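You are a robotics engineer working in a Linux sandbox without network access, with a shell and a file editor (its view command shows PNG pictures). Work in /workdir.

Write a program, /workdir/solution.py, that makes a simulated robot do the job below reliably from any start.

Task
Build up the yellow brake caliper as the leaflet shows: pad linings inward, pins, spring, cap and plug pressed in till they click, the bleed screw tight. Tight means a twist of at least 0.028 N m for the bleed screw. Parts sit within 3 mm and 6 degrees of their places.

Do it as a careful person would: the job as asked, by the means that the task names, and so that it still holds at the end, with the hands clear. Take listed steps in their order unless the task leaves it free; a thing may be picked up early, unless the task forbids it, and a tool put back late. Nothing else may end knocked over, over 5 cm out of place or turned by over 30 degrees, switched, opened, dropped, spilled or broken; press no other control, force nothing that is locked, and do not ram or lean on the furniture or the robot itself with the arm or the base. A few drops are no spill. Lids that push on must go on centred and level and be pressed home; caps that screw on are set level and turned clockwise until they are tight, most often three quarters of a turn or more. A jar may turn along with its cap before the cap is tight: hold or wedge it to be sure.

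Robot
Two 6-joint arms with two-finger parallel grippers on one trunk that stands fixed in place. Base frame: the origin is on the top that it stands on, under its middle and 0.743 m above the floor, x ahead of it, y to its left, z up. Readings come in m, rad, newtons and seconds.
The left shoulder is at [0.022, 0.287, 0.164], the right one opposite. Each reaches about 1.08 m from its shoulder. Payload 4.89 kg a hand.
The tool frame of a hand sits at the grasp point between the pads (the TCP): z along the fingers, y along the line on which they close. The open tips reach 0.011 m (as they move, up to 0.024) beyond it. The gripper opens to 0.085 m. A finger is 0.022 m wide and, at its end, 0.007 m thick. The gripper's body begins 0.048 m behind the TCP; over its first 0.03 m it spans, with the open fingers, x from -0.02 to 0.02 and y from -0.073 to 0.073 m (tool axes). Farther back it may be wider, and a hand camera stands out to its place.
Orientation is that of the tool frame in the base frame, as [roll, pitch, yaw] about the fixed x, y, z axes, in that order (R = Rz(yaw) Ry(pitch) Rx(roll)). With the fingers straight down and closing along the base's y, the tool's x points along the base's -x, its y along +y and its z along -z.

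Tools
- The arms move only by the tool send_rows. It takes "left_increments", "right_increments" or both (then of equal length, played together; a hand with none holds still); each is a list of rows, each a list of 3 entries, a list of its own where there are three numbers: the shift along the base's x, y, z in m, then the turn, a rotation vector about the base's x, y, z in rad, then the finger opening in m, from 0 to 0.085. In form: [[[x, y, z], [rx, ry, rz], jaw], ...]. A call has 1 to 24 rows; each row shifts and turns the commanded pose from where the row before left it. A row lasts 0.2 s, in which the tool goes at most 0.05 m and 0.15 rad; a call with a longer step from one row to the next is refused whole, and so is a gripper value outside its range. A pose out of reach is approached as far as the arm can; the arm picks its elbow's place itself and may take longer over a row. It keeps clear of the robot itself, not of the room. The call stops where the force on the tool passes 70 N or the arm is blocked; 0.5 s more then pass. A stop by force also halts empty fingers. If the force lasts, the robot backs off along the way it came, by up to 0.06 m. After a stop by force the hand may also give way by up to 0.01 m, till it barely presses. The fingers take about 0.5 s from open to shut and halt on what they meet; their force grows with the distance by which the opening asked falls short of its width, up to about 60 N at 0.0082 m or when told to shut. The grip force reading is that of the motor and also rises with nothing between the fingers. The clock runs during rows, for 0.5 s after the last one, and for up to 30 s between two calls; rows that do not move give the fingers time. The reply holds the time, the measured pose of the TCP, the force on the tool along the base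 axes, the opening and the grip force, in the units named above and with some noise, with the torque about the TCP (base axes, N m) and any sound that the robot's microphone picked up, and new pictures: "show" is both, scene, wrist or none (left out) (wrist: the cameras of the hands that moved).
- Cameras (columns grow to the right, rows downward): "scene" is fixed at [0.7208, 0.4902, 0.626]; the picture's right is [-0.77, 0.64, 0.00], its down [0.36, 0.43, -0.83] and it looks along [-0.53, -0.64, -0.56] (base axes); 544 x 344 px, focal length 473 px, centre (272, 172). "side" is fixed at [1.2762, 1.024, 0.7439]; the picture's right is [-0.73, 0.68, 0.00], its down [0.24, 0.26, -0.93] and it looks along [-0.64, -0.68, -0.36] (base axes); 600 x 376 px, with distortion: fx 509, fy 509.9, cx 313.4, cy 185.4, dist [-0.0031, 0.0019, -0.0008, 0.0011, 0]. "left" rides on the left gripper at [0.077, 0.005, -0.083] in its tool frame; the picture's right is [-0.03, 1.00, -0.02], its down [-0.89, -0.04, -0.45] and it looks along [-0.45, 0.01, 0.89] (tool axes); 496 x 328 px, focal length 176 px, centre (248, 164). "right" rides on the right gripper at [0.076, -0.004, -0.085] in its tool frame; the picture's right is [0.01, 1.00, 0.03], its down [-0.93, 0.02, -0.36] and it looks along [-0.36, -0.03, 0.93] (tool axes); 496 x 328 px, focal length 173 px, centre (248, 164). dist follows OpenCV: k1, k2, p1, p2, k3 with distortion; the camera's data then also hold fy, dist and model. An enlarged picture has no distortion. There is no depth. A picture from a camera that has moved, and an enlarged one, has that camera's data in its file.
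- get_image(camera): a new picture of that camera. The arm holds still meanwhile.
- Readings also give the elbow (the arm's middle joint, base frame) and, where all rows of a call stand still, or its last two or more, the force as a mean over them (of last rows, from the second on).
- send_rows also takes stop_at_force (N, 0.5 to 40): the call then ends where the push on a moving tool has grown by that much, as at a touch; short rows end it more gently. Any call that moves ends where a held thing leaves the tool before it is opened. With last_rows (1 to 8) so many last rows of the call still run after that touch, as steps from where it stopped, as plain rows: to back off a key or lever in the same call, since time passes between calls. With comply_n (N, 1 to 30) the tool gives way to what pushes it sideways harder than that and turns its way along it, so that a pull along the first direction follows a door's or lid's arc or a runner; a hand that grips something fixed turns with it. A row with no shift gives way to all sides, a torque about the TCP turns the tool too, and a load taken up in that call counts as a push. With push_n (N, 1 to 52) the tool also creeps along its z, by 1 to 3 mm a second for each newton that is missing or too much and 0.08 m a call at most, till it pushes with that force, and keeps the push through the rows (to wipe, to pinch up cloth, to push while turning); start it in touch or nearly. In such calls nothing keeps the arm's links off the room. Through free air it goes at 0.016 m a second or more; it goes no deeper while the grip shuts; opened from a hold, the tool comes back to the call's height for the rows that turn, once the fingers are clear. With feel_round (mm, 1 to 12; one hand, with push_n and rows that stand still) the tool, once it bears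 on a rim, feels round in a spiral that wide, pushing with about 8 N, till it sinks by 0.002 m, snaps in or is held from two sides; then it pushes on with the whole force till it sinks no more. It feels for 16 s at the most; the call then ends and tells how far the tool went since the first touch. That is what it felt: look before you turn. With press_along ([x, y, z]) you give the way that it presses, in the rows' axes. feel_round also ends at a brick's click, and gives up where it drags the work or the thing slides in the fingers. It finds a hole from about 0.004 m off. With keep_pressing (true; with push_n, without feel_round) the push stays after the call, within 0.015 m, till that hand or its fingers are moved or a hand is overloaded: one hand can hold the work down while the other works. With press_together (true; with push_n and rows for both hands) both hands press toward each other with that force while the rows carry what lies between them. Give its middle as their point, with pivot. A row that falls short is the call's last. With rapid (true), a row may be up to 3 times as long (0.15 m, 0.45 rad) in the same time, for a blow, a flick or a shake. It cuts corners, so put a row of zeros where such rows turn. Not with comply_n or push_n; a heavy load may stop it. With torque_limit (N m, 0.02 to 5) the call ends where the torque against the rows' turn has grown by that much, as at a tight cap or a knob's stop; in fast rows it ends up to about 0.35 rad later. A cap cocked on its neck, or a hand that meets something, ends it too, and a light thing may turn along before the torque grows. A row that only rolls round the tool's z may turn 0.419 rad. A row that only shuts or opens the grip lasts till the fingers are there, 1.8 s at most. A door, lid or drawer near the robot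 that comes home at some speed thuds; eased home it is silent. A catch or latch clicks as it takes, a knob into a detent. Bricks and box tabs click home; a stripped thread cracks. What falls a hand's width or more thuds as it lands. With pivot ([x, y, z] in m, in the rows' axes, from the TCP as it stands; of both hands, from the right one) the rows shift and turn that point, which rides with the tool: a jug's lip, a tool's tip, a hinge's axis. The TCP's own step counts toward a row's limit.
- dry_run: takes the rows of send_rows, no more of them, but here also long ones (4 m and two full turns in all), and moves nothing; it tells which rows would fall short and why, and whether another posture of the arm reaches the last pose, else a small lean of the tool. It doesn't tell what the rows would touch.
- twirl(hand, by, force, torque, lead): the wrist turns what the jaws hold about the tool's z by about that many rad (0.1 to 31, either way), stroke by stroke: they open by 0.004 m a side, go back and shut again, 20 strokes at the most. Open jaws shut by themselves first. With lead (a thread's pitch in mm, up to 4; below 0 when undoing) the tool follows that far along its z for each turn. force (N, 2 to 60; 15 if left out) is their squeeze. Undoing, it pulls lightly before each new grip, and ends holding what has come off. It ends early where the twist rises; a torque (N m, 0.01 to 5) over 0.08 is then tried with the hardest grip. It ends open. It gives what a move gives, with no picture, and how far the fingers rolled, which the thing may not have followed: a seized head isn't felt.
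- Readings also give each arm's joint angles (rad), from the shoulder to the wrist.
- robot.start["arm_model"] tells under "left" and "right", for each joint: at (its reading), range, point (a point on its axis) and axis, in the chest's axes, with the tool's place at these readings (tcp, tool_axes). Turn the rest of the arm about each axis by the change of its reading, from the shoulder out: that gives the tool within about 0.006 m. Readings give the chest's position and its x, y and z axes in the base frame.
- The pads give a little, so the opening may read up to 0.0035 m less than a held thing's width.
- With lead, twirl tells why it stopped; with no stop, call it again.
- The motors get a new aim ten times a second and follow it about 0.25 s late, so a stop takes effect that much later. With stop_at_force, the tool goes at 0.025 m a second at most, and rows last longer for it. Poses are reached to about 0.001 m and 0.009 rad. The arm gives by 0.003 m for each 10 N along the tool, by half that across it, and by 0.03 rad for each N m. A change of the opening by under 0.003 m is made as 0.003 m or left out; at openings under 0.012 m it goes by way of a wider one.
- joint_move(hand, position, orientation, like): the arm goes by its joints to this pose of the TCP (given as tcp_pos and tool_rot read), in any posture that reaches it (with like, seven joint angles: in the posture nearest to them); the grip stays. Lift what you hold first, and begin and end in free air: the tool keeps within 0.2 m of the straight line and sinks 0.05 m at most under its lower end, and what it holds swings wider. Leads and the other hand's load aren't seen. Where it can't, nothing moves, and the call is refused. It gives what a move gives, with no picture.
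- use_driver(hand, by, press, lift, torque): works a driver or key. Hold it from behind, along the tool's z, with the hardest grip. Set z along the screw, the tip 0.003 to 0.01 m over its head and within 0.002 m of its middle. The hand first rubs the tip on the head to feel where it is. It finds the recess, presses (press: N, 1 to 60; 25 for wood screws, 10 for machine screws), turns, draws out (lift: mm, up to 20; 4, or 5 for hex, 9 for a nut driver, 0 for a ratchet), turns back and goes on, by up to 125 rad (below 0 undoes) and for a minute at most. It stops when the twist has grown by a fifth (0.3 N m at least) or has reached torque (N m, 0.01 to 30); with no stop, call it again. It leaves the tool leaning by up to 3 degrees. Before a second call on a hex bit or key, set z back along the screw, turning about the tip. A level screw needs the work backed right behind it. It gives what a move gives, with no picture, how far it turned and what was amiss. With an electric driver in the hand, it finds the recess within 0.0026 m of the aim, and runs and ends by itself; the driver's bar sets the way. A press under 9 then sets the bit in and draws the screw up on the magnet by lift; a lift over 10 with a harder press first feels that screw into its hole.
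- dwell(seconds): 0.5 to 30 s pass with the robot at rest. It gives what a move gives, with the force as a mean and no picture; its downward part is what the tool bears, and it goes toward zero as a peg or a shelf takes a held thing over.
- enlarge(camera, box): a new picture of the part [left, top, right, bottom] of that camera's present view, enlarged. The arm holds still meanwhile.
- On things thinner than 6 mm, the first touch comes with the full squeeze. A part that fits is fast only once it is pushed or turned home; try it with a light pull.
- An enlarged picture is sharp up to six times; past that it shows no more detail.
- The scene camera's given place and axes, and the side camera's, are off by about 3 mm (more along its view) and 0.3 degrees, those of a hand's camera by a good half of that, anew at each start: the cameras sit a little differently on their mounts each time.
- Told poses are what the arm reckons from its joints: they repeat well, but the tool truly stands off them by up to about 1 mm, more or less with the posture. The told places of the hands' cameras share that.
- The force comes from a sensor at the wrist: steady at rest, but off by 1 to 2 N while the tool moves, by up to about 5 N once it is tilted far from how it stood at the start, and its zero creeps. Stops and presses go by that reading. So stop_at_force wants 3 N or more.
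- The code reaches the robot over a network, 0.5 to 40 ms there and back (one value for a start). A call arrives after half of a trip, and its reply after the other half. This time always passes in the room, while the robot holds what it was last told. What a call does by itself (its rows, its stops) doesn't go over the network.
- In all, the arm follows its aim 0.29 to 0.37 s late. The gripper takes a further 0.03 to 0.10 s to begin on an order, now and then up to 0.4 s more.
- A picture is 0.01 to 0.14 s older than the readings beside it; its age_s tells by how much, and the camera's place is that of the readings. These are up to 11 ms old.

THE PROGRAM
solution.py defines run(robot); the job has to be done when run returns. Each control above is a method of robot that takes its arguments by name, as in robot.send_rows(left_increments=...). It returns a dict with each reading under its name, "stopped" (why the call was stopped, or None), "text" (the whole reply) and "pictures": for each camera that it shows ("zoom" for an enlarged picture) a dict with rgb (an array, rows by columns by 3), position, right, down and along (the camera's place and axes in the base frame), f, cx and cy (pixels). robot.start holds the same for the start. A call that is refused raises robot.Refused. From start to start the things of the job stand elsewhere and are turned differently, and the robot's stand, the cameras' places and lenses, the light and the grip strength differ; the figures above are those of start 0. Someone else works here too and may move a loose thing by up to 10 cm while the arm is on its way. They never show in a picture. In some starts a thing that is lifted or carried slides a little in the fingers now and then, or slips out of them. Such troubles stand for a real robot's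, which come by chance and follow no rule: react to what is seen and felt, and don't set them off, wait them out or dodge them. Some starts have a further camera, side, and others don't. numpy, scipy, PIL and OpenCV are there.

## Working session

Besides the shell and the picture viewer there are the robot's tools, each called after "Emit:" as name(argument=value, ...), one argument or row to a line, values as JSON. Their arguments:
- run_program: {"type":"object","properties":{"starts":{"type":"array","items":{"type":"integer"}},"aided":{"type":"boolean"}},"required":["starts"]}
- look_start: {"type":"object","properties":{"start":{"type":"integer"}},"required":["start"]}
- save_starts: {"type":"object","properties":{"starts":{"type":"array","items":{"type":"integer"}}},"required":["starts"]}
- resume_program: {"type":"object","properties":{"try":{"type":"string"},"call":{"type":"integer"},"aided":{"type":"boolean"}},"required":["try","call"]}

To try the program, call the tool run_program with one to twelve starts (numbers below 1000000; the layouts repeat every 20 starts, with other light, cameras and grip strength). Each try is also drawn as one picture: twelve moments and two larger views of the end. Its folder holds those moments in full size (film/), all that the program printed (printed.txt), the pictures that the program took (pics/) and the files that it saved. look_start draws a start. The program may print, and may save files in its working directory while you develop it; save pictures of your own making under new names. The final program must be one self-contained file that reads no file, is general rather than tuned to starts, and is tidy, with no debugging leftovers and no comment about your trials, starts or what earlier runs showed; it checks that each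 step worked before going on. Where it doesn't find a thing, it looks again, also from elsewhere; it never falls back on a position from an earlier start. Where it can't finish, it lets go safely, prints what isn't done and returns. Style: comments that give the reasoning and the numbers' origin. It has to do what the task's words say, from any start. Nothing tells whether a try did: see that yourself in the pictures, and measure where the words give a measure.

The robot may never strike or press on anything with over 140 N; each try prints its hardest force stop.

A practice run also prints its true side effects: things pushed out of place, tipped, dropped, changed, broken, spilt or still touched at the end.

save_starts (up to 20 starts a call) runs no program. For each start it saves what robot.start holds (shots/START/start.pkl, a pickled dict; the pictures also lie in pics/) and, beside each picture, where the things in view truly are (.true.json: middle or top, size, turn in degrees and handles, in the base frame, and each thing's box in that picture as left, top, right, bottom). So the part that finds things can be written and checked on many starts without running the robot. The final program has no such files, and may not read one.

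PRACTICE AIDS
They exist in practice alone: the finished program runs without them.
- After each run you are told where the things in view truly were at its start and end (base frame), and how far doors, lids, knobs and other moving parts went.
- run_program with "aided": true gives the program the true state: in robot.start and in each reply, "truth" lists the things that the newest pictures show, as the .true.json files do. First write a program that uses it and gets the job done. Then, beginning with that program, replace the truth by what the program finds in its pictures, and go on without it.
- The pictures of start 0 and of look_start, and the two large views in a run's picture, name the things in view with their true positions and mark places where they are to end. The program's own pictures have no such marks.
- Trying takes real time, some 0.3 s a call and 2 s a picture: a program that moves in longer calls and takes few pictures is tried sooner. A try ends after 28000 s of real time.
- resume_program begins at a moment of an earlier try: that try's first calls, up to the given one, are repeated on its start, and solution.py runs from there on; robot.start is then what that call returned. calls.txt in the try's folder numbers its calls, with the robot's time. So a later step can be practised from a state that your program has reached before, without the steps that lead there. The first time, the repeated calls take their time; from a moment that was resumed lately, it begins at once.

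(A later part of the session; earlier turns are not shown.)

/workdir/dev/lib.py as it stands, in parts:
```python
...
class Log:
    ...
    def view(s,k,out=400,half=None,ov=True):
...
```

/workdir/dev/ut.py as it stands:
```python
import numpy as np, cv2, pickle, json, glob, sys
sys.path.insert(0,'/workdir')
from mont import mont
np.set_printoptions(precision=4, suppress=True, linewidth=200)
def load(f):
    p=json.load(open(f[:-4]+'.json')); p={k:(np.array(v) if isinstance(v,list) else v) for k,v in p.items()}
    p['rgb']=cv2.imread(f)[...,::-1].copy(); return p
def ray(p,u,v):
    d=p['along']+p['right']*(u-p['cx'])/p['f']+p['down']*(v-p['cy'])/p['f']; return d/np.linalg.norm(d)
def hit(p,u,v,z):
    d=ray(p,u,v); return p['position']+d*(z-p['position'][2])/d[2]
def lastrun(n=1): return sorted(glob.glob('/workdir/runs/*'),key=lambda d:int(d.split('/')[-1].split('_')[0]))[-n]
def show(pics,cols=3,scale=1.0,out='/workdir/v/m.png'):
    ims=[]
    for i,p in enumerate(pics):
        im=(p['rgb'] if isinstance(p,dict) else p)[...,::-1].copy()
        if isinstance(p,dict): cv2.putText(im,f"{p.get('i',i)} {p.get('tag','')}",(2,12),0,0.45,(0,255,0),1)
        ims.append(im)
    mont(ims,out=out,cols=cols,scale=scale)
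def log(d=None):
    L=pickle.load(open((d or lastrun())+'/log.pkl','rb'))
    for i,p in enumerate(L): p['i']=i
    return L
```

```bash
cd /workdir && cat src/l_job.py dev/debug.py dev/tr.sh dev/ed.py
```

```text
# ---------------------------------------------------------------------------------------------
# The job
# ---------------------------------------------------------------------------------------------

# Forces in N: a touch; more than a pin's sliding takes (4 to 8); more than any catch takes (49).
TOUCH, SNAG, FIRMEST = 7.0, 13.0, 55.0
PITCH, TWIST = 1.0 * MM, 0.085  # the screw's thread, and three times the N m that count as tight
ATTEMPTS = 10


class Job:
    def __init__(self, robot):
        # In the leaflet's order. The linings face the disc, the pins enter at the washers, and the
        # caliper's plate names its +x boss BLEED and the other one INLET.
        self.parts = [
            Part("back pad", PAD_KIND, at(0, 23.3, 103.3)),
            Part("front pad", PAD_KIND, at(0, -23.3, 103.3, 180)),
            Part("first pin", PIN_KIND, at(-PIN_X, WASHER_Y, PIN_Z, 90)),
            Part("second pin", PIN_KIND, at(PIN_X, WASHER_Y, PIN_Z, 90)),
            Part("spring", SPRING_KIND, at(0, 0, 91.8)),
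            Part("bleed screw", SCREW_KIND, at(BOSS_X, BOSS_Y, 121.2)),
            Part("inlet plug", PLUG_KIND, at(-BOSS_X, BOSS_Y, 114.5)),
            Part("dust cap", CAP_KIND, at(BOSS_X, BOSS_Y, 124.2))]
        self.rig = Rig(robot)
        self.bench = Bench(self.rig)
        self.survey = Survey(self.bench, self.parts)
        self.caliper = self.survey.caliper
        self.done = []

    def build(self):
        self.survey.look_around()
        for part in self.parts:
            self.install(part)
            self.done.append(part)

    def install(self, part):
        """Takes a part to its seat. Whatever goes wrong, it lets go, looks, and starts from there."""
        for _ in range(ATTEMPTS):
            try:
                if not part.pose:
                    self.survey.find(part)
                if self.attempt(part):
                    return
            except Trouble as trouble:
                print(f"{part.name}: {trouble}")
                if part.pose:
                    part.lose(part.pose.p)
        raise Trouble(f"the {part.name} is not in after {ATTEMPTS} attempts")

    def attempt(self, part):
        """One grip on a part, from taking it to letting go. Returns whether it is in."""
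        begun, origin = is_begun(part, part.pose, self.caliper), part.pose
        plan = choose_plan(part, self.bench, self.caliper)
        try:
            self.survey.calibrate(plan.hand)
            self.take(part, plan, begun)
            if begun:
                self.straighten(part, plan)
            if not (self.slide(part, plan) if begun else self.carry_in(part, plan)):
                raise Trouble("it snags on its way in")
            if part.shape is SCREW:
                self.tighten(part, plan)
            elif part.kind.clicks:
                furthest = plan.grip.short + 2 * MM if plan.grip.short else -2.5 * MM
                self.press(part, plan.hand, self.holding(part, plan, furthest))
        except Trouble:
            part.failures.append(plan)
            self.put_away(part, plan, origin)
            raise
        self.let_go(part, plan)
        return self.is_seated(part, plan)

    def take(self, part, plan, begun):
        """Grips a part, after a last look at it from just above."""
        rig, hand, grip = self.rig, plan.hand, plan.grip
        self.bench.make_way(hand, plan.tools)
        rig.jaws[hand] = opening(grip)
        self.bench.travel(hand, hovering(tool_at(part.pose, grip)))
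        if not begun:
            shots = rig.close_ups([hand], part.pose.out(part.shape.skin), 8 * MM)
            if not shots or not self.survey.confirm(part, shots):
                raise Trouble("it is no longer where it was seen")
        tool = tool_at(part.pose, grip)
        rig.settle(hand, tool @ Pose(-0.025 * Z), within=1.5 * MM)
        stopped = rig.move(hand, tool, stop_at_force=TOUCH)
        if not stopped:
            rig.settle(hand, tool, within=0.7 * MM)
            rig.grip(hand, max(0, grip.width - part.kind.squeeze))
        if stopped or not self.holds(part, plan):
            rig.grip(hand, opening(grip))
            rig.move(hand, hovering(tool))
            raise Trouble("the fingers met something on their way down" if stopped else "the fingers missed it")
        # The fingers centre it between them.
        held, meant = rig.tool(hand).inverse() @ part.pose, tool.inverse() @ part.pose
        part.pose, part.hand = held.shifted((meant.p - held.p) * Y), hand

    def holds(self, part, plan):
        width, gap = plan.grip.width * self.bench.size, self.rig.gap(plan.hand)
        return max(width / 2, self.rig.jaws[plan.hand] + 0.8 * MM) < gap < width + 2 * MM

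    def holding(self, part, plan, back, up=0.0):
        """The tool's pose that has the held part so far before its seat, and so far over its way."""
        tool = on_way(part, plan.seat, self.caliper, back) @ part.pose.inverse()
        return Pose(tool.p + up * Z, tool.R)

    def carry_in(self, part, plan):
        """Lifts a part, carries it over, sees how it sits in the fingers, lines it up and slides it in."""
        rig, hand, kind = self.rig, plan.hand, part.kind
        start = kind.stroke + STAND_OFF
        stopped = rig.shift(hand, 0.035 * Z, pace=0.008)
        if stopped:
            raise Trouble(stopped)
        self.bench.travel(hand, self.holding(part, plan, start, 2 * OVER_SEAT))
        for _ in range(3):
            rig.move(hand, self.holding(part, plan, start, OVER_SEAT), stop_at_force=TOUCH)
            skin = (rig.tool(hand) @ part.pose).out(part.shape.skin)
            self.see_in_hand(part, plan, self.survey.close_look(hand, np.vstack([skin, skin - OVER_SEAT * Z])))
            rig.settle(hand, self.holding(part, plan, start, OVER_SEAT), part.pose.out(kind.nose), 2 * MM)
            if rig.move(hand, self.holding(part, plan, start), stop_at_force=TOUCH):
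                continue
            rig.settle(hand, self.holding(part, plan, start), part.pose.out(kind.nose))
            if self.slide(part, plan):
                return True
            rig.move(hand, *self.along_way(part, plan, start), pace=0.008)
        return False

    def to_go(self, part, plan):
        """How far the held part is before its seat."""
        return short_of_seat(part, self.rig.tool(plan.hand) @ part.pose, self.caliper)[0]

    def along_way(self, part, plan, back):
        """Tool poses that take the held part on along its way, or back, to so far before its seat."""
        now = self.to_go(part, plan)
        poses = [self.holding(part, plan, step) for step in np.linspace(now, back, 2 + int(abs(now - back) / (5 * MM)))]
        return [pose.shifted(self.rig.tool(plan.hand).p - poses[0].p) for pose in poses[1:]]

    def straighten(self, part, plan):
        """Lines up a part that has tilted in its hole."""
        if self.to_go(part, plan) > part.kind.bears:
            self.rig.settle(plan.hand, self.holding(part, plan, self.to_go(part, plan)))

    def see_in_hand(self, part, plan, shots):
        """Measures a held part. Between flat pads it can only slide, and turn about their normal."""
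        if not self.holds(part, plan):
            raise Trouble("it slipped out of the fingers")
        shape, pose, others = part.shape, part.pose, self.bench.others()
        if shape is CAP:
            across = pose.R[1]
            flattening = 1 - (self.rig.gap(plan.hand) + 0.5 * MM) / (plan.grip.width * pose.s)
            shape = Shape([(CAP.corners - flattening * np.outer(CAP.corners @ across, across)) / MM])
        doubts = np.array([3 * MM, 0.3 * MM, 3 * MM, 0.005, 0.05, 0.005, 0])
        best, pads = Body(shape, pose, plan.hand), Pose((finger_reach(plan.grip.width) - 7 * MM) * Z)
        if fit(best, shots, doubts, NEAR, others, hinge=pads) < SURE:
            slid = [Body(shape, pads @ at(x, 0, z, 0, tip * Y) @ pads.inverse() @ pose, plan.hand)
                    for x in (-5, 0, 5) for z in (0, 5) for tip in (-20, -8, 0, 8, 20)]
            rival = max(slid, key=lambda body: fit(body, shots, doubts, NEAR, others, hinge=pads))
            best = rival if rival.match > best.match + 0.05 else best
        if best.match < 0.3:
            raise Trouble("it does not show in the fingers as it should")
        part.pose = best.pose

    def slide(self, part, plan):
        """Slides a held part in till it bears on its seat, or as far as the grip allows. Where it
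        snags, it feels round for the opening. Returns whether it got there."""
        rig, hand, kind, short = self.rig, plan.hand, part.kind, plan.grip.short
        way = self.caliper.pose.R @ kind.way
        rig.tare(hand)
        clicks, snags = rig.clicks, 0
        while snags < 4:
            before = self.to_go(part, plan)
            rig.move(hand, *self.along_way(part, plan, short or min(before, 0) - 2 * MM),
                     stop_at_force=SNAG if part.shape is PIN else TOUCH)
            part.fast = rig.clicks > clicks
            if not self.holds(part, plan):
                raise Trouble("it slipped out of the fingers")
            if part.fast or self.to_go(part, plan) < max(short + 2 * MM, kind.bears):
                return True
            if before - self.to_go(part, plan) < 1.5 * MM:
                if self.fingers_meet(plan.hand, way) and is_begun(part, rig.tool(hand) @ part.pose, self.caliper):
                    return True
                snags += 1
                if 1 < snags < 4:
                    rig.stay(hand, 4, push_n=SNAG, feel_round=4, press_along=way.tolist())
                    rig.ease(hand)
        return False

    def fingers_meet(self, hand, way):
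        """Whether it is the fingers that bear on the caliper, as they do when a part has slid in them."""
        tips = gripper_shape(round(self.rig.gap(hand), 3)).patch.skin
        return CALIPER.clearance(self.caliper.pose.into(self.rig.tool(hand).out(tips) + 2 * MM * way)) < 0.3 * MM

    def press(self, part, hand, furthest):
        """Presses harder and harder till the part clicks, or the tool has got as far as it may. The
        arm bends aside under load, so it gives way sideways to keep the push straight."""
        rig, way, clicks = self.rig, self.caliper.pose.R @ part.kind.way, self.rig.clicks
        for step in range(40):
            load, to_go = rig.load(hand), (furthest.p - rig.tool(hand).p) @ way
            if part.fast or -load @ way > FIRMEST or to_go < 0:
                break
            if step == 0 and to_go > 10 * MM:
                rig.shift(hand, (to_go - 2 * MM) * way, stop_at_force=35)
            else:
                rig.shift(hand, 2.5 * MM * way + GIVE / 3 * (load - (load @ way) * way))
            part.fast = rig.clicks > clicks
        rig.ease(hand)

    def thumb_home(self, part, plan):
        """Presses a part home from behind with the shut fingers, which cannot slide on it."""
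        rig, hand, way = self.rig, plan.hand, self.caliper.pose.R @ part.kind.way
        seat = self.caliper.pose @ plan.seat
        tool, corners = tool_at(seat, plan.grip), gripper_shape(0).corners
        tips = tool.out(corners[corners[:, 2] > finger_reach(0) - 12 * MM])
        seated = tool.shifted(way * ((seat.out(part.shape.corners) @ way).min() - (tips @ way).max()))
        behind = seated.shifted(-way * (short_of_seat(part, part.pose, self.caliper)[0] + 4 * MM))
        rig.jaws[hand] = 0
        rig.move(hand, hovering(behind))
        if not rig.move(hand, behind, stop_at_force=TOUCH):
            rig.settle(hand, behind, within=MM)
            rig.tare(hand)
            self.press(part, hand, seated.shifted(3 * MM * way))
            rig.move(hand, behind)
        rig.move(hand, hovering(behind), pace=0.015)
        rig.grip(hand, opening(plan.grip))

    def tighten(self, screw, plan):
        """Runs the screw in stroke by stroke, and tightens it till the wrist reads the twist."""
        rig, hand, shut = self.rig, plan.hand, self.rig.jaws[plan.hand]
        rig.ease(hand)
        start = rig.tool(hand)
        back = self.to_go(screw, plan)
        axis = (start @ screw.pose).out(-0.02 * Z) - start.p
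        # It seats after some 7 turns; the last of them is made slowly, as the arm stops late.
        while not rig.roll(hand, STROKE, 0.14 if back > 1.2 * MM else 0.07, PITCH, pivot=axis.tolist(), torque_limit=TWIST):
            back -= PITCH * STROKE / math.tau
            if back < -2 * MM:
                raise Trouble("its thread has not taken")
            rig.grip(hand, opening(plan.grip))
            rig.roll(hand, -STROKE, 0.418)
            pose = on_way(screw, plan.seat, self.caliper, max(back, 0))
            screw.pose, axis = tool_at(pose, plan.grip).inverse() @ pose, ZERO
            rig.settle(hand, tool_at(pose, plan.grip), within=MM)
            rig.grip(hand, shut)
            if not self.holds(screw, plan):
                raise Trouble("the fingers lost its hexagon")
        for _ in range(12):
            before = rig.tool(hand)
            if rig.roll(hand, 0.2, 0.02, torque_limit=TWIST) and norm(turn_between(before.R, rig.tool(hand).R)) < 0.03:
                break
        # A stop lets the twist fall off again, so it is built up by tiny steps and read at rest.
        for _ in range(10):
            rig.roll(hand, 0.005, 0.005)
            screw.fast = rig.twist(hand) > TWIST
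            if screw.fast:
                break

    def let_go(self, part, plan):
        rig, hand = self.rig, plan.hand
        rig.ease(hand)
        part.pose, part.hand = rig.tool(hand) @ part.pose, None
        rig.grip(hand, opening(plan.grip))
        rig.move(hand, hovering(rig.tool(hand)), pace=0.015)

    def put_away(self, part, plan, origin):
        """Frees the hand after a mishap: a part that it still holds stays in its hole, or goes back
        to where it came from."""
        rig, hand = self.rig, plan.hand
        if not part.hand:
            return
        place = (rig.tool(hand) @ part.pose).out(part.shape.middle)
        if self.holds(part, plan) and not is_begun(part, rig.tool(hand) @ part.pose, self.caliper):
            tool, place = origin @ part.pose.inverse(), origin.p
            self.bench.travel(hand, Pose(tool.p + 0.035 * Z, tool.R))
            rig.settle(hand, Pose(tool.p + 0.02 * Z, tool.R))
            rig.tare(hand)
            rig.shift(hand, -0.022 * Z, stop_at_force=TOUCH)
        self.let_go(part, plan)
        part.lose(place)

    def measure(self, part, hand):
        """Measures where a part has ended up in the caliper; returns how far from its seat."""
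        shots = self.survey.close_look(hand, part.pose.out(part.shape.skin))
        way = self.caliper.pose.R @ part.kind.way
        best = self.survey.settled(part, [part.pose.shifted(-back * MM * way) for back in (0, 4, 8)], shots)
        if best.match < 0.3:
            raise Trouble("it does not show where it was let go")
        part.pose = best.pose
        return norm(self.caliper.pose.into(part.pose.out(part.shape.middle)) - part.seat.out(part.shape.middle))

    def is_seated(self, part, plan):
        """Whether a part is in its place and fast; one that only has to click is pressed again."""
        off = self.measure(part, plan.hand)
        if part.kind.clicks and not part.fast and off < 12 * MM:
            self.thumb_home(part, plan)
            off = self.measure(part, plan.hand)
        return off < 2.5 * MM and part.pose.lean < 5 * DEG and (part.fast or part.shape is PAD)

    def stand_clear(self):
        """Takes both hands up and away, the one that was at work first."""
        for hand in sorted(HANDS, key=lambda hand: hand != self.bench.busy):
            tool = self.rig.tool(hand)
            swing = bearings(hand, tool)[0]
            for pose in (parked(hand, min(swing, 0.5)), parked(hand, swing), tool.shifted(0.15 * Z)):
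                route = self.bench.route(hand, pose)
                if route:
                    self.rig.move(hand, *route)
                    break


def run(robot):
    job = Job(robot)
    try:
        job.build()
    except Trouble as trouble:
        print(f"Stopped: {trouble}. Not fitted:", ", ".join(part.name for part in job.parts[len(job.done):]))
    job.stand_clear()
# ---- development only: records pictures, calls and fits ----
import pickle, time, traceback
_LOG=open('trace.txt','w'); _SHOTS=[]; _FITS=[]; _T0=time.time(); _RIG=[]
def say(*a):
    print('%6.1f'%(_RIG[0].readings['clock'] if _RIG else 0),*a,file=_LOG,flush=True)
def _pp(p): return f"{(p.p*1000).round(1).tolist()} {(Rotation.from_matrix(p.R).as_euler('xyz')/DEG).round(1).tolist()} s{p.s:.3f}"
_NAMES={id(v):k for k,v in list(globals().items()) if isinstance(v,Shape)}
_si=Shot.__init__
def _shot_init(self,camera,picture,readings):
    _si(self,camera,picture,readings)
    if _RIG and any(picture is p for p in _RIG[0].pictures.values()): return
    self.n=len(_SHOTS); q=dict(picture); q['rgb']=f'shot{self.n}.png'; cv2.imwrite(q['rgb'],np.asarray(picture['rgb'],np.uint8))
    _SHOTS.append(dict(q,cam=camera.name,read={k:v for k,v in readings.items() if k not in('pictures','text','truth','arm_model')}))
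Shot.__init__=_shot_init
_ri=Rig.__init__
def _rig_init(self,robot):
    _ri(self,robot); _RIG.append(self)
Rig.__init__=_rig_init
_fit=fit
def fit(body,shots,doubts,reaches,others=(),calibrate=False,hinge=None):
    before=body.pose; m=_fit(body,shots,doubts,reaches,others,calibrate,hinge)
    name=_NAMES.get(id(body.shape),'?'); caller=traceback.extract_stack(limit=2)[0].name
    _FITS.append(dict(shape=name,pose=(body.pose.p,body.pose.R,body.pose.s),before=(before.p,before.R,before.s),hand=body.hand,shots=[s.n for s in shots],cams=[(s.pose.p,s.pose.R) for s in shots],match=m,caller=caller,
        others=[(_NAMES.get(id(o.shape)),(o.pose.p,o.pose.R,o.pose.s),o.hand) for o in others if o is not body]))
    say(f' fit#{len(_FITS)-1} {caller} {name} {_pp(body.pose)} d{((body.pose.p-before.p)*1000).round(1).tolist()} m{m:.2f} n{body.points}',[s.camera.name[:2]+str(s.n) for s in shots])
    return m
_call=Rig.call; _N=[0,None]
def _rig_call(self,control,**a):
    r=_call(self,control,**a); l=self.readings; _N[0]+=1
    h=a.get('hand') or next((k.split('_')[0] for k in a if k.endswith('increments')),_N[-1] or 'left'); _N[1:]=[h]
    st=[f.name for f in traceback.extract_stack(limit=7)[:-1] if f.name not in('move','shift','stay')][-2:]
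    say(*st,h[0],len(a.get(h+'_increments',[])),{k:v for k,v in a.items() if not k.endswith('increments') and k!='hand'} or '',(np.array(l[h+'_tcp_pos'])*1000).round(1).tolist(),'F',self.force(h).round(1).tolist(),'gap',round(self.gap(h)*1000,1),l[h+'_gripper_force'],*(['T',l[h+'_torque'][2],'j',l[h+'_joint angles'][-1]] if 'tighten' in st else []),
        {k:v for k,v in l.items() if not k.startswith(('left_','right_','chest','stopped in')) and v and 'joints allow' not in k and k not in('clock','text','pictures','truth','arm_model','stops so far')} or '')
    return r
Rig.call=_rig_call
_way=Room.way
def _room_way(self,hand,start,goal,jaw,load,reaches):
    r=_way(self,hand,start,goal,jaw,load,reaches); say(' way',hand,bearings(hand,start).round(2),bearings(hand,goal).round(2),r and 'room %s top %.2f n %d'%(self.along(hand,r,jaw,load).round(2),max(p.p[2] for p in r),len(r))); return r
Room.way=_room_way
class _Spy:
    def __init__(s,r): s._r=r
    def __getattr__(s,k): return getattr(s._r,k)
    def dry_run(s,**a):
        r=s._r.dry_run(**a); b=[v for k,v in r.items() if 'fall short' in k]
        if b: say(' DRY',b[0][:400])
        return r
_cp=choose_plan
def choose_plan(part,bench,caliper):
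    begun=is_begun(part,part.pose,caliper); p=_cp(part,bench,caliper); say('PLAN',part.name,p.hand,'begun'*bool(begun),'cost %.2f short %.3f'%(p.grip.cost,p.grip.short),[bearings(p.hand,t).round(2).tolist() for t in p.tools[:2]]); return p
_me=Job.measure
def _measure(self,part,hand):
    r=_me(self,part,hand); say('MEASURE',part.name,'fast'*bool(part.fast),((self.caliper.pose.into(part.pose.p)-part.seat.p)/MM).round(1),round(part.pose.lean/DEG,1)); return r
Job.measure=_measure
_print=print
def print(*a,**k):
    _print(*a,**k)
    if not k: say('PRINT',*a)
_run=run
def run(robot):
    try: _run(_Spy(robot))
    except Exception: 
        say(traceback.format_exc()); print(traceback.format_exc()[-600:])
    pickle.dump((_SHOTS,_FITS),open('log.pkl','wb'))
    import resource; print('real %.0f s, cpu %.0f, %d pictures, %d MB'%(time.time()-_T0,time.process_time(),len(_SHOTS),resource.getrusage(0).ru_maxrss/1024))
#!/bin/bash
# tr.sh run from to [width]: compact trace lines (from/to: line numbers or /regex/)
d=$(ls -d /workdir/runs/*$1 | tail -1)
sed -n "$2,$3p" $d/trace.txt | sed -E "s/\{'stop_at_force': ([0-9.]+)\}/S\1/; s/install //; s/, /,/g; s/ s[01]\.[0-9]{3}//; s/'//g; s/-0\.0([],])/0\1/g; s/([[,])0\.0([],])/\10\2/g; s/\{stopped: .?stopped in row ([0-9]+) \([a-z]+ hand\): the (force on the tool changed|torque grew)[^}]*(got\"|measured one)/{STOP\1/; s/([0-9]\.[0-9]{3})[0-9e-]+/\1/g" | cut -c1-${4:-170}
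def sub(p,a,b,n=1):
    p='/workdir/'+(p if '/' in p else 'src/'+p); s=open(p).read(); assert s.count(a)>=1,(p,a[:60]); open(p,'w').write(s.replace(a,b) if n==0 else s.replace(a,b,n))
def between(p,a,b,new):
    p='/workdir/'+(p if '/' in p else 'src/'+p); s=open(p).read(); i=s.index(a); j=s.index(b,i) if b else len(s); open(p,'w').write(s[:i]+new+s[j:])
```

```bash
cd /workdir && cat dev/lib.py dev/t14.py; ls runs | tail -30
```

```text
from ut import *
import os
src=''.join(open(f'/workdir/src/{f}').read() for f in sorted(os.listdir('/workdir/src')) if f.endswith('.py'))
exec(compile(src,'/tmp/all.py','exec')); open('/tmp/all.py','w').write(src)
A=np.array
def around(s):
    L=pickle.load(open(f'/workdir/data/around{s}.pkl','rb'))
    st=pickle.load(open(f'/workdir/shots/{s}/start.pkl','rb'))
    for c,p in st['pictures'].items(): L.append({**p,'cam':c,'tag':'start','read':st})
    cams={p['cam']:Camera(p['cam'],p) for p in L if p['tag']=='full'}
    S=[]
    for p in L:
        c=p['cam']; r=p['read']
        sh=Shot(cams[c],p,r)
        sh.tag=p['tag']; sh.read=r; S.append(sh)
    T={}
    for p in L:
        for t in p.get('truth') or []: T[(t['name'],tuple(t['centre']))]=t
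    for f in glob.glob(f'/workdir/shots/{s}/pics/*.true.json'):
        for t in json.load(open(f))['things']: T[(t['name'],tuple(t['centre']))]=t
    return S,list(T.values())
def crop(sh,pt,half,out=400,bodies=(),txt=''):
    c=sh.project(A(pt,float)); r=half*sh.f/sh.pose.into(pt)[2]; k=out/2/r
    M=A([[k,0,out/2-k*c[0]],[0,k,out/2-k*c[1]]])
    im=cv2.warpAffine(sh.rgb,M,(out,out),flags=cv2.INTER_CUBIC).clip(0,255).astype(np.uint8)
    for b in bodies:
        for u,v in outline(b,sh,bodies,3/k)[1]*k+M[:,2]:
            if 0<=u<out-1 and 0<=v<out-1: im[int(round(v)),int(round(u))]=(0,255,0)
    cv2.putText(im,txt,(2,out-6),0,0.45,(255,0,255),1)
    return im
def best(S,pt,n=3,b=30):
    pt=A(pt,float); o=sorted([s for s in S if s.inside(s.project(pt),b)],key=lambda s:-s.f/norm(s.pose.p-pt)); R={}
    for s in o: R.setdefault(s.camera.name,s)
    return list(R.values())[:n]
class Log:
    def __init__(s,d):
        if not d.startswith('/'): d=sorted(glob.glob(f'/workdir/runs/*{d}'))[-1]
        s.d=d; s.S,s.F=pickle.load(open(d+'/log.pkl','rb')); s.cams={}
    def pic(s,n):
        p=dict(s.S[n]); p['rgb']=cv2.imread(s.d+'/'+p['rgb']) if isinstance(p['rgb'],str) else cv2.imdecode(p['rgb'],1); return p
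    def shot(s,n,pose=None):
        p=s.pic(n); sh=Shot(Camera(p['cam'],p),p,p['read']); sh.n=n
        if pose is None:
            near=[(abs(m-n),m,c) for f in s.F for m,c in zip(f['shots'],f['cams']) if s.S[m]['cam']==p['cam']]
            if near:
                _,m,c=min(near[::-1],key=lambda x:x[0]); q=s.S[m]
                sh.told=sh.told@(Pose(q['position'],np.column_stack([q['right'],q['down'],q['along']])).inverse()@Pose(*c))
        else: sh.told=Pose(*pose)
        return sh
    def fit(s,k):
        f=s.F[k]; G=globals()
        return Body(G[f['shape']],Pose(*f['pose']),f['hand']),[s.shot(n,c) for n,c in zip(f['shots'],f['cams'])],[Body(G[n],Pose(*p),h) for n,p,h in f['others'] if n]
    def view(s,k,out=400,half=None,ov=True):
        b,shots,o=s.fit(k); R=[]
        for sh in shots:
            pt=b.pose_in(sh).out(b.shape.middle); h=half or b.shape.radius*1.3+0.006
            im=crop(sh,pt,h,out,(),f'#{k} {sh.camera.name}{sh.n} m{s.F[k]["match"]:.2f}')
            c=sh.project(pt); kk=out/2/(h*sh.f/sh.pose.into(pt)[2])
            for u,v in (outline(b,sh,o,5/kk)[1]-c)*kk+out/2:
                if ov and 1<=u<out-1 and 1<=v<out-1: im[int(round(v)),int(round(u))]=(0,255,0)
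            R.append(im)
        return R
class FakeRig:
    def __init__(s,read): s.readings=read; s.jaws={h:0.02 for h in HANDS}
    def tool(s,h): return tool_pose(s.readings,h)
def bench_at(L,k):
    """Bench as it stood at fit k"""
    b,shots,o=L.fit(k); B=Bench(FakeRig(L.S[L.F[k]['shots'][0]]['read'])); B.things=o
    cal=[t for t in o+[b] if t.shape is CALIPER][0]; B.height,B.size=cal.pose.p[2],cal.pose.s
    return B,cal,b
from lib import *
def lr(v): v=np.log(v+4); return A([v[2]-v[0],v[1]-v[0],np.log(np.exp(v).mean())])
rows={}
plate=box(np.linspace(-95,95,20),np.linspace(-67,67,14),[6.1])*MM
for d in sorted(glob.glob('/workdir/runs/02[489]_*/log.pkl')+glob.glob('/workdir/runs/033_start6[04]/log.pkl')):
    L=Log(os.path.dirname(d)); W={}
    for k,f in enumerate(L.F):
        if f['caller']=='calibrated_fit' and f['match']>0.5:
            b,shots,o=L.fit(k); V={}
            for sh in shots:
                p=b.pose.out(plate); p=p[sh.shows(p,[b]+o)]
                V.setdefault(sh.camera.name,[]).append(sample(sh.smooth(0.7)[0],sh.project(p)))
            for c,v in V.items():
                v=np.vstack(v)
                if len(v)>10: W[c]=lr(np.median(v,0))
    for c in W: rows.setdefault('plate',[]).append((W[c],W[c]))
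    seen=set()
    for k,f in enumerate(L.F):
        if f['caller'] in('match_among','follow') and f['match']>0.68 and f['shape'] in('SPRING','PAD','PIN','SCREW','PLUG','CAP','BLOCK','RACK'):
            c=L.S[f['shots'][0]]['cam']
            if (f['shape'],f['shots'][0]) in seen or c not in W or k>400: continue
            b,shots,o=L.fit(k); sh=shots[0]; p=face_points(b.shape,b.pose,sh,o)
            if len(p)<16: continue
            seen.add((f['shape'],f['shots'][0]))
            rows.setdefault(f['shape'],[]).append((lr(np.median(sample(sh.smooth(0.7)[0],sh.project(p)),0)),W[c]))
            if f['shape']=='SPRING': rows.setdefault('bench',[]).append((lr(np.median(sample(sh.smooth(0.7)[0],sh.project(b.pose.out(box((-.03,0,.03),(-.025,.025),[0])))),0)),W[c]))
    del L
for n,r in rows.items():
    r=A(r); a,b=r[:,0],r[:,0]-r[:,1]
    print(f'{n:7s}{len(r):4d} raw',np.percentile(a,(0,50,100),0).T.round(2).tolist(),' bal',np.percentile(b,(0,50,100),0).T.round(2).tolist())
025_start45
026_start45
027_start51
027_start52
027_start53
027_start54
028_start51
028_start52
028_start53
028_start54
029_start55
029_start56
029_start57
029_start58
029_start59
029_start60
029_start61
029_start62
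029_start63
029_start64
029_start65
029_start66
030_start66
031_start66
033_start53
033_start59
033_start60
033_start63
033_start64
033_start66
```

```bash
cd /workdir && cp -r src /tmp/src_ctx6_start; grep -n "PRINT\|PLAN\|MEASURE" runs/033_start59/trace.txt | cut -c1-200; ls runs/033_start59 | grep -v shot | head -20
```

```text
38:  11.9 PLAN back pad right  cost 0.00 short 0.000 [[1.3, 0.69, 0.09, -0.12], [1.05, 0.44, 0.1, 2.73]]
80:  73.2 MEASURE back pad  [-0.6 -0.3  0. ] 1.0
81:  73.2 PLAN front pad right  cost 0.00 short 0.000 [[1.2, 0.69, 0.09, -0.21], [1.15, 0.44, 0.11, -0.32]]
117: 107.5 MEASURE front pad  [-0.7  0.   0.3] 0.4
149: 120.5 PLAN first pin left  cost 0.86 short 0.018 [[1.26, 0.54, 0.05, -2.51], [1.1, 0.34, 0.11, -2.15]]
167: 150.1 PRINT first pin: the fingers met something on their way down
174: 152.0 PLAN first pin left  cost 0.86 short 0.018 [[1.26, 0.54, 0.05, -2.52], [1.1, 0.34, 0.11, -2.15]]
183: 159.4 PRINT first pin: the fingers met something on their way down
190: 161.3 PLAN first pin right  cost 1.40 short 0.049 [[0.83, 0.24, 0.05, -1.57], [1.22, 0.46, 0.11, -1.81]]
201: 176.5 PRINT first pin: the fingers met something on their way down
208: 179.3 PLAN first pin right  cost 1.40 short 0.049 [[0.83, 0.24, 0.05, -1.62], [1.22, 0.46, 0.11, -1.81]]
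217: 187.6 PRINT first pin: the fingers met something on their way down
224: 190.3 PLAN first pin right  cost 1.50 short 0.054 [[0.81, 0.24, 0.05, -1.63], [1.22, 0.46, 0.11, -1.81]]
260: 218.4 PRINT first pin: it does not show where it was let go
659: 304.6 PRINT first pin: the right arm has no free way to [ 0.049 -0.119  0.6  ]
1044: 398.8 PRINT first pin: the right arm has no free way to [ 0.093 -0.72   0.6  ]
1086: 407.1 PRINT first pin: neither hand has room to take the first pin to its seat
1135: 411.2 PRINT first pin: neither hand has room to take the first pin to its seat
1497: 484.3 PRINT first pin: the right arm has no free way to [ 0.05  -0.119  0.6  ]
1498: 484.3 PRINT Stopped: the first pin is not in after 10 attempts. Not fitted: first pin, second pin, spring, bleed screw, inlet plug, dust cap
1503: 494.1 PRINT real 668 s, cpu 103, 317 pictures, 215 MB
calls.txt
film
film.png
log.pkl
pics
printed.txt
solution.py
trace.txt
```

```bash
cd /workdir && grep -n "PRINT\|PLAN\|MEASURE" runs/033_start53/trace.txt | cut -c1-160;  grep -n "PRINT\|PLAN\|MEASURE" runs/033_start64/trace.txt | cut -c1-160 | tail -12
```

```text
38:  11.8 PLAN back pad left  cost 0.00 short 0.000 [[0.32, 0.22, 0.09, 1.66], [0.94, 0.35, 0.11, -0.71]]
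77:  66.7 MEASURE back pad  [-0.5  0.1 -0.1] 1.1
78:  66.7 PLAN front pad right  cost 0.00 short 0.000 [[1.21, 0.65, 0.09, -0.13], [1.17, 0.46, 0.1, -0.32]]
117: 113.0 MEASURE front pad  [-0.3 -0.3  0. ] 0.8
148: 123.4 PLAN first pin left  cost 0.86 short 0.018 [[1.25, 0.55, 0.04, -2.52], [1.07, 0.31, 0.11, -2.15]]
157: 132.6 PRINT first pin: the fingers met something on their way down
164: 134.6 PLAN first pin left  cost 0.86 short 0.018 [[1.24, 0.55, 0.04, -2.53], [1.07, 0.31, 0.11, -2.15]]
200: 163.8 MEASURE first pin  [ -0.  -20.3  -1.2] 1.2
201: 163.8 PLAN first pin left begun cost 0.00 short 0.000 [[1.13, 0.31, 0.1, -2.09], [1.07, 0.31, 0.1, -2.15]]
220: 177.1 MEASURE first pin fast [ 0.3 -0.9 -1.6] 2.8
221: 177.1 PLAN second pin left  cost 1.40 short 0.049 [[1.28, 0.6, 0.04, -2.51], [1.14, 0.36, 0.11, -2.08]]
257: 208.5 MEASURE second pin  [ -1.1 -49.5  -6.3] 6.3
258: 208.5 PLAN second pin left begun cost 0.86 short 0.018 [[1.22, 0.36, 0.1, -2.01], [1.14, 0.36, 0.11, -2.08]]
283: 226.0 MEASURE second pin  [ -0.3 -19.2  -0. ] 0.3
284: 226.0 PLAN second pin left begun cost 0.00 short 0.000 [[1.19, 0.36, 0.1, -2.04], [1.15, 0.36, 0.1, -2.08]]
304: 239.8 MEASURE second pin fast [ 0.  -0.   0.1] 1.4
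320: 243.6 PLAN spring left  cost 0.00 short 0.000 [[0.29, 0.33, 0.03, 0.06], [0.99, 0.35, 0.12, 0.91]]
358: 277.4 MEASURE spring fast [-0.  -0.   0.1] 0.3
359: 277.4 PLAN bleed screw left  cost 0.00 short 0.000 [[1.29, 0.67, 0.04, -0.55], [0.98, 0.42, 0.12, 1.43]]
486: 479.4 MEASURE bleed screw fast [-0.1 -0.2  0.2] 0.5
487: 479.4 PLAN inlet plug left  cost 0.12 short 0.000 [[1.35, 0.7, 0.04, 0.19], [0.79, 0.31, 0.12, 0.18]]
521: 512.0 MEASURE inlet plug fast [ 0.1 -0.1 -0. ] 0.6
522: 512.0 PLAN dust cap right  cost 0.00 short 0.000 [[1.01, 0.18, 0.04, 0.77], [0.98, 0.41, 0.13, 0.53]]
542: 535.7 PRINT dust cap: the fingers missed it
572: 546.0 PLAN dust cap left  cost 0.12 short 0.000 [[1.38, 0.6, 0.04, 0.07], [0.98, 0.42, 0.13, -0.14]]
603: 575.9 MEASURE dust cap fast [-0.4 -0.3  0.3] 3.1
608: 584.8 PRINT real 657 s, cpu 35, 98 pictures, 218 MB
415: 297.9 MEASURE second pin fast [ 0.2  0.1 -0.4] 1.5
435: 315.1 PLAN spring left  cost 0.00 short 0.000 [[1.42, 0.66, 0.03, 1.43], [1.12, 0.45, 0.12, 1.17]]
481: 356.1 MEASURE spring fast [-0.1 -0.   0.2] 0.2
482: 356.1 PLAN bleed screw right  cost 0.00 short 0.000 [[1.41, 0.66, 0.04, -0.28], [1.19, 0.41, 0.12, -2.53]]
626: 564.5 PRINT bleed screw: its thread has not taken
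641: 566.0 PLAN bleed screw right begun cost 0.00 short 0.000 [[1.19, 0.41, 0.12, -2.54], [1.19, 0.41, 0.12, -2.53]]
684: 613.5 MEASURE bleed screw fast [ 0.1  0.1 -0. ] 1.4
685: 613.5 PLAN inlet plug right  cost 0.12 short 0.000 [[1.43, 0.7, 0.04, -0.27], [1.04, 0.29, 0.13, -0.06]]
748: 644.1 MEASURE inlet plug fast [-0.  -0.   0.2] 0.6
749: 644.1 PLAN dust cap right  cost 0.00 short 0.000 [[1.27, 0.67, 0.04, -0.01], [1.19, 0.41, 0.14, 0.09]]
781: 671.0 MEASURE dust cap fast [-0.1  0.1  0.2] 1.8
786: 679.9 PRINT real 815 s, cpu 50, 164 pictures, 225 MB
```

```bash
cd /workdir && dev/tr.sh 033_start59 149 262 190
```

```text
 120.5 PLAN first pin left  cost 0.86 short 0.018 [[1.26,0.54,0.05,-2.51],[1.1,0.34,0.11,-2.15]]
 123.1 calibrate grip l 1  [42.0,-209.0,188.0] F [-0.6,0.5,-0.7] gap 85.1 0.1 
 123.1  way left [ 1.38  0.61  0.19 -1.75] [ 1.05  0.47  0.19 -1.3 ] room [1. 1.] top 0.19 n 8
 125.5 calibrate travel l 8  [179.5,-58.6,188.4] F [-0.1,-0.2,0] gap 85.1 0.0 
 125.5  way left [ 1.05  0.47  0.19 -1.3 ] [ 1.2   0.33  0.19 -1.15] room [1. 1.] top 0.19 n 7
 127.7 calibrate travel l 7  [52.2,68.3,187.3] F [0.1,-0.6,-0.5] gap 85.1 0.0 
 127.7  way left [ 1.2   0.33  0.19 -1.15] [0.98 0.27 0.19 1.76] room [1. 1.] top 0.19 n 24
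 133.3 calibrate travel l 24  [102.5,118.6,187.2] F [-0.6,-0.3,0.7] gap 85.1 0.0 
 133.3  fit#84 calibrated_fit CALIPER [140.6,29.7,-2.7] [0,0,-96.4] d[0,0.1,-0.6] m0.71 n16059 [sc9,ri10,le11,si12,ri20,ri21,ri22,ri23,le40,le41,le42,le43]
 133.3  way left [0.97 0.27 0.19 1.75] [ 1.24  0.55  0.09 -2.53] room [1. 1.] top 0.19 n 39
 141.6 take travel l 24  [122.9,-52.4,151.5] F [-0.8,-0.4,-1.0] gap 19.2 0.1 
 145.3 take travel l 15  [110.0,-142.6,93.7] F [-1.0,-0.2,-0.8] gap 19.2 0.0 
 145.3  fit#85 match_among PIN [86.9,-126.4,28.0] [0,0,-36.5] d[-0.9,-0.3,0] m0.54 n269 [le44]
 145.3  fit#86 match_among PIN [86.8,-126.3,28.0] [0,0,-36.5] d[1.2,-0.3,0] m0.53 n269 [le44]
 146.5 take settle l 2  [101.5,-137.4,68.8] F [-0.7,-0.5,0.4] gap 19.2 0.1 
 148.2 attempt take l 1 S7.0 [97.4,-133.6,53.3] F [-0.9,-0.3,0.7] gap 20.8 17.1 {STOP1}
 149.1 take grip l 1  [97.4,-133.6,53.3] F [-0.9,-0.1,0.4] gap 20.8 16.6 
 150.1 attempt take l 2  [108.7,-142.7,90.9] F [-1.2,-0.8,-0.2] gap 18.9 0.0 {stopped: stopped in row 2 (left hand): the held thing left the tool; the commanded pose is now the measured one}
 150.1 PRINT first pin: the fingers met something on their way down
 150.1  way left [ 1.24  0.55  0.09 -2.54] [ 1.31  0.5   0.19 -2.62] room [1. 1.] top 0.19 n 5
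 152.0 look_at travel l 5  [61.9,-101.9,187.4] F [0,-0.9,0.7] gap 18.9 0.1 
 152.0  fit#87 follow BLOCK [78.8,-209.4,-2.6] [0,0,-126.6] d[0,-2.9,0.4] m0.74 n409 [le45]
 152.0  fit#88 match_among PIN [89.1,-129.7,28.4] [0,0,-37.0] d[0.4,-0.8,0] m0.61 n94 [le45]
 152.0  fit#89 match_among PIN [144.1,-168.2,28.4] [0,0,142.8] d[-0.5,0,0.0] m0.52 n87 [le45]
 152.0  fit#90 match_among PIN [135.6,-224.7,28.4] [0,0.0,140.6] d[0.2,-1.4,0] m0.26 n74 [le45]
 152.0 PLAN first pin left  cost 0.86 short 0.018 [[1.26,0.54,0.05,-2.52],[1.1,0.34,0.11,-2.15]]
 152.0  way left [ 1.31  0.5   0.19 -2.62] [ 1.24  0.55  0.09 -2.54] room [1. 1.] top 0.16 n 5
 154.6 take travel l 5  [111.7,-146.0,91.8] F [-1.4,0.1,0.2] gap 18.9 0.0 
 154.6  fit#91 match_among PIN [89.0,-129.1,28.4] [0,0,-37.3] d[-0.1,0.6,0] m0.51 n279 [le46]
 154.6  fit#92 match_among PIN [88.9,-129.0,28.4] [0,0,-37.3] d[1.9,-1.4,-0.1] m0.52 n278 [le46]
 155.8 take settle l 2  [103.2,-139.8,69.5] F [-1.3,-1.1,-0.1] gap 18.9 0.0 
 157.5 attempt take l 1 S7.0 [98.4,-136.3,53.5] F [-0.8,-0.9,0.3] gap 20.8 16.9 {STOP1}
 158.4 take grip l 1  [98.4,-136.3,53.5] F [-0.7,-0.8,-0.2] gap 20.8 17.6 
 159.4 attempt take l 2  [111.0,-145.8,91.9] F [-1.4,-0.6,-0.1] gap 19.5 0.1 {stopped: stopped in row 2 (left hand): the held thing left the tool; the commanded pose is now the measured one}
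 159.4 PRINT first pin: the fingers met something on their way down
 159.4  way left [ 1.24  0.55  0.09 -2.55] [ 1.3   0.51  0.19 -2.62] room [1. 1.] top 0.19 n 5
 161.3 look_at travel l 5  [64.2,-104.6,187.5] F [-0.1,0,0.0] gap 19.5 0.0 
 161.3  fit#93 follow BLOCK [79.4,-211.8,-2.4] [0,0,-127.4] d[0.6,-2.4,0.2] m0.76 n417 [le47]
 161.3  fit#94 match_among PIN [95.7,-126.2,28.7] [0,0.0,-42.4] d[1.1,1.0,0] m0.81 n87 [le47]
 161.3  fit#95 match_among PIN [146.2,-170.0,28.6] [0,0.0,140.4] d[-1.5,-0.6,0] m0.57 n86 [le47]
 161.3  fit#96 match_among PIN [137.1,-226.6,28.7] [0,0.0,141.3] d[1.1,-0.4,0] m0.16 n71 [le47]
 161.3 PLAN first pin right  cost 1.40 short 0.049 [[0.83,0.24,0.05,-1.57],[1.22,0.46,0.11,-1.81]]
 161.3  way left [ 1.3   0.51  0.19 -2.62] [ 1.21  0.27  0.6  -1.5 ] room [1. 1.] top 0.60 n 22
 167.4 make_way travel l 22  [31.3,120.2,599.5] F [0,0.7,0] gap 19.2 0.1 
 167.4  way right [ 1.25  0.27  0.6  -1.5 ] [ 0.79  0.24  0.09 -1.61] room [1. 1.] top 0.57 n 17
 171.5 take travel r 17  [130.8,-158.7,95.5] F [1.2,-1.1,0.7] gap 14.7 0.2 
 171.5  fit#97 match_among PIN [93.0,-123.5,28.8] [0,0,-41.9] d[-2.7,2.7,0.1] m0.50 n251 [ri48]
 171.5  fit#98 match_among PIN [92.9,-123.4,28.7] [0,0,-41.8] d[-0.7,0.7,0] m0.50 n248 [ri48]
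 172.7 take settle r 2  [124.8,-151.6,70.0] F [1.4,-1.0,1.0] gap 14.7 0.0 
 174.5 attempt take r 1 S7.0 [121.8,-149.1,50.7] F [1.2,-1.1,2.5] gap 14.7 0.2 {STOP1}
 175.4 take grip r 1  [121.8,-149.1,50.8] F [1.0,-1.1,1.8] gap 14.7 0.0 
 176.5 attempt take r 2  [127.7,-155.6,94.4] F [1.4,-1.1,0.1] gap 14.7 0.1 
 176.5 PRINT first pin: the fingers met something on their way down
 176.5  way right [ 0.81  0.24  0.09 -1.6 ] [ 1.06  0.3   0.19 -0.51] room [1. 1.] top 0.19 n 9
 179.3 look_at travel r 9  [93.4,-87.8,187.1] F [0.9,-0.1,-0.4] gap 14.7 0.0 
 179.3  fit#99 follow BLOCK [79.8,-211.8,-2.3] [0,0,-127.2] d[0.4,0,0] m0.64 n451 [ri49]
 179.3  fit#100 match_among PIN [96.8,-125.7,28.7] [0,0.0,-39.8] d[-0.1,-0.6,0] m0.58 n97 [ri49]
 179.3  fit#101 match_among PIN [147.7,-168.0,28.7] [0,0,141.9] d[-0.3,1.2,0] m0.56 n91 [ri49]
 179.3  fit#102 match_among PIN [135.9,-226.9,28.7] [0,0.0,141.7] d[-0.5,1.4,0] m0.34 n86 [ri49]
 179.3 PLAN first pin right  cost 1.40 short 0.049 [[0.83,0.24,0.05,-1.62],[1.22,0.46,0.11,-1.81]]
 179.3  way right [ 1.06  0.31  0.19 -0.51] [ 0.79  0.24  0.09 -1.66] room [1. 1.] top 0.18 n 9
 182.6 take travel r 9  [132.9,-156.3,95.2] F [0.9,-0.2,0.6] gap 14.7 0.1 
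 182.6  fit#103 match_among PIN [92.9,-123.9,28.8] [0,0,-40.2] d[-3.8,1.8,0.1] m0.43 n249 [ri50]
 182.6  fit#104 match_among PIN [92.9,-123.9,28.7] [0,0.0,-40.2] d[0.4,-0.3,0] m0.42 n249 [ri50]
 183.8 take settle r 2  [125.3,-151.7,70.5] F [0.9,-1.0,0.2] gap 14.7 0.0 
 185.6 attempt take r 1 S7.0 [122.6,-147.8,50.4] F [2.1,-0.6,2.1] gap 14.7 0.0 {STOP1}
 186.5 take grip r 1  [122.5,-148.0,50.3] F [1.5,-0.7,1.7] gap 14.7 0.0 
 187.6 attempt take r 2  [128.4,-155.4,94.8] F [1.2,-0.9,0] gap 14.7 0.1 
 187.6 PRINT first pin: the fingers met something on their way down
 187.6  way right [ 0.81  0.24  0.09 -1.64] [ 1.06  0.3   0.19 -0.51] room [1. 1.] top 0.19 n 9
 190.3 look_at travel r 9  [93.6,-88.3,187.9] F [0.9,-0.3,-0.6] gap 14.7 0.0 
 190.3  fit#105 follow BLOCK [79.7,-211.9,-2.3] [0,0,-127.2] d[-0.1,-0.1,0.1] m0.61 n457 [ri51]
 190.3  fit#106 match_among PIN [96.7,-125.4,28.7] [0,0.0,-40.2] d[0,-0.3,0] m0.58 n99 [ri51]
 190.3  fit#107 match_among PIN [146.4,-170.8,28.7] [0,0.0,142.9] d[0.7,0.6,0] m0.40 n99 [ri51]
 190.3  fit#108 match_among PIN [136.0,-226.7,28.7] [0,0.0,141.9] d[-0.3,1.6,0] m0.31 n86 [ri51]
 190.3 PLAN first pin right  cost 1.50 short 0.054 [[0.81,0.24,0.05,-1.63],[1.22,0.46,0.11,-1.81]]
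 190.3  way right [ 1.06  0.31  0.19 -0.51] [ 0.77  0.24  0.09 -1.67] room [1. 1.] top 0.18 n 9
 193.7 take travel r 9  [136.3,-159.6,94.8] F [1.2,-0.8,0.5] gap 14.7 0.1 
 193.7  fit#109 match_among PIN [93.1,-123.6,28.8] [0,0,-40.2] d[-3.6,1.9,0.1] m0.41 n251 [ri52]
 193.7  fit#110 match_among PIN [92.7,-123.2,28.8] [0,0,-41.5] d[0.2,0.1,0] m0.48 n251 [ri52]
 194.8 take settle r 2  [128.4,-154.9,70.4] F [1.5,-0.9,0.6] gap 14.7 0.1 
 196.5 attempt take r 1 S7.0 [124.2,-150.9,45.6] F [1.1,-0.8,0.7] gap 14.7 0.1 
 197.6 take grip r 1  [124.3,-150.8,45.5] F [1.4,-0.8,0.6] gap 5.1 32.3 
 199.3 attempt carry_in r 5  [124.3,-150.8,80.8] F [1.0,-1.0,-0.3] gap 5.1 32.2 
 199.3  way right [ 0.83  0.24  0.08 -1.58] [ 1.28  0.46  0.14 -1.75] room [1.   0.97] top 0.18 n 13
 202.8 carry_in travel r 13  [63.8,60.9,140.1] F [1.1,-0.2,0.7] gap 5.1 32.7 
 204.1 attempt carry_in r 1 S7.0 [64.1,61.1,124.5] F [1.4,-0.1,0.5] gap 5.1 32.5 
 204.1  fit#111 close_look CALIPER [140.9,30.0,-2.7] [0,0,-96.3] d[0.3,0.3,0] m0.68 n687 [ri53]
 204.1  fit#112 close_look CALIPER [141.3,29.9,-2.0] [0,0,-96.3] d[0.5,-0.2,0.7] m0.72 n472 [sc54]
 204.1  fit#113 see_in_hand PIN [-37.4,-0.2,25.2] [-180.0,12.0,-0.2] d[0.3,-0.2,0.3] m0.72 n189 [ri53,sc54]
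 205.7 attempt carry_in r 1 S7.0 [63.7,61.4,110.4] F [-0.6,-1.9,5.5] gap 5.1 32.2 
 206.6 carry_in settle r 1  [63.9,60.8,108.1] F [-0.9,-0.3,5.6] gap 5.1 32.9 
 207.5 carry_in settle r 1  [63.9,61.3,107.9] F [-0.4,-1.1,5.4] gap 5.1 32.1 
 208.4 carry_in settle r 1  [63.9,61.3,107.8] F [-0.2,-1.2,5.2] gap 5.1 32.4 
 209.3 carry_in settle r 1  [63.9,60.5,107.7] F [-0.2,0.1,3.8] gap 5.1 32.3 
 210.2 carry_in settle r 1  [64.2,60.7,107.7] F [-1.6,-1.4,4.1] gap 5.1 32.2 
 211.1 carry_in settle r 1  [64.2,60.6,107.7] F [0.8,-0.6,1.3] gap 5.1 31.8 
 211.9 carry_in settle r 1  [64.3,61.6,107.8] F [0.7,-0.9,1.3] gap 5.1 33.1 
 213.1 slide tare r 2  [64.3,61.6,107.8] F [0.7,-0.8,1.3] gap 5.1 32.0 
 214.9 carry_in slide r 6 S13.0 [92.6,58.6,110.7] F [-3.9,-1.2,8.8] gap 5.1 32.1 
 215.8 press ease r 1  [92.6,58.6,110.7] F [-0.7,-0.5,3.5] gap 5.1 32.7 
 216.9 let_go grip r 1  [92.6,58.5,109.9] F [0.5,-0.4,1.2] gap 14.7 0.1 
 218.4 attempt let_go r 4  [103.4,56.6,158.5] F [0.8,-0.7,0.3] gap 14.7 0.0 
 218.4  fit#114 close_look CALIPER [140.7,29.7,-2.6] [0,0,-96.3] d[-0.2,-0.3,0] m0.71 n787 [ri55]
 218.4  fit#115 close_look CALIPER [141.3,29.9,-2.0] [0,0,-96.3] d[0.5,0.1,0.6] m0.73 n887 [sc56]
 218.4  fit#116 settled PIN [50.3,62.7,94.8] [0.6,0.9,-5.4] d[-0.8,-1.0,1.0] m0.07 n269 [ri55,sc56]
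 218.4  fit#117 settled PIN [52.1,63.1,89.4] [0.3,-4.3,-6.0] d[1.0,-0.6,-0.3] m0.06 n293 [ri55,sc56]
 218.4  fit#118 settled PIN [46.6,63.1,95.1] [0.6,1.2,-5.5] d[-0.5,-1.1,1.3] m0.07 n256 [ri55,sc56]
 218.4  fit#119 settled PIN [46.5,63.7,89.8] [0.4,-3.7,-6.0] d[-0.6,-0.4,0.4] m0.03 n264 [ri55,sc56]
 218.4  fit#120 settled PIN [43.2,63.4,95.1] [0.6,1.0,-5.5] d[0.1,-1.2,1.2] m0.07 n237 [ri55,sc56]
 218.4  fit#121 settled PIN [43.0,64.2,89.6] [0.4,-3.6,-6.1] d[-0.1,-0.4,0.5] m0.03 n246 [ri55,sc56]
 218.4 PRINT first pin: it does not show where it was let go
 218.4  way right [ 1.2   0.46  0.16 -1.83] [ 1.33  0.5   0.19 -0.24] room [0.77 1.  ] top 0.26 n 19
 223.7 look_at travel r 19  [50.8,98.9,187.4] F [0.4,0,0.3] gap 14.7 0.0 
```

```bash
cd /workdir/dev && cat > t15.py <<'E'
from lib import *
L=Log('033_start59')
R=[]
for k in (85,88,97,109): R+=L.view(k,480,0.06)
R+=L.view(113,480,0.06)
show(R,3)
E
python t15.py
```

```text
(no output)
```

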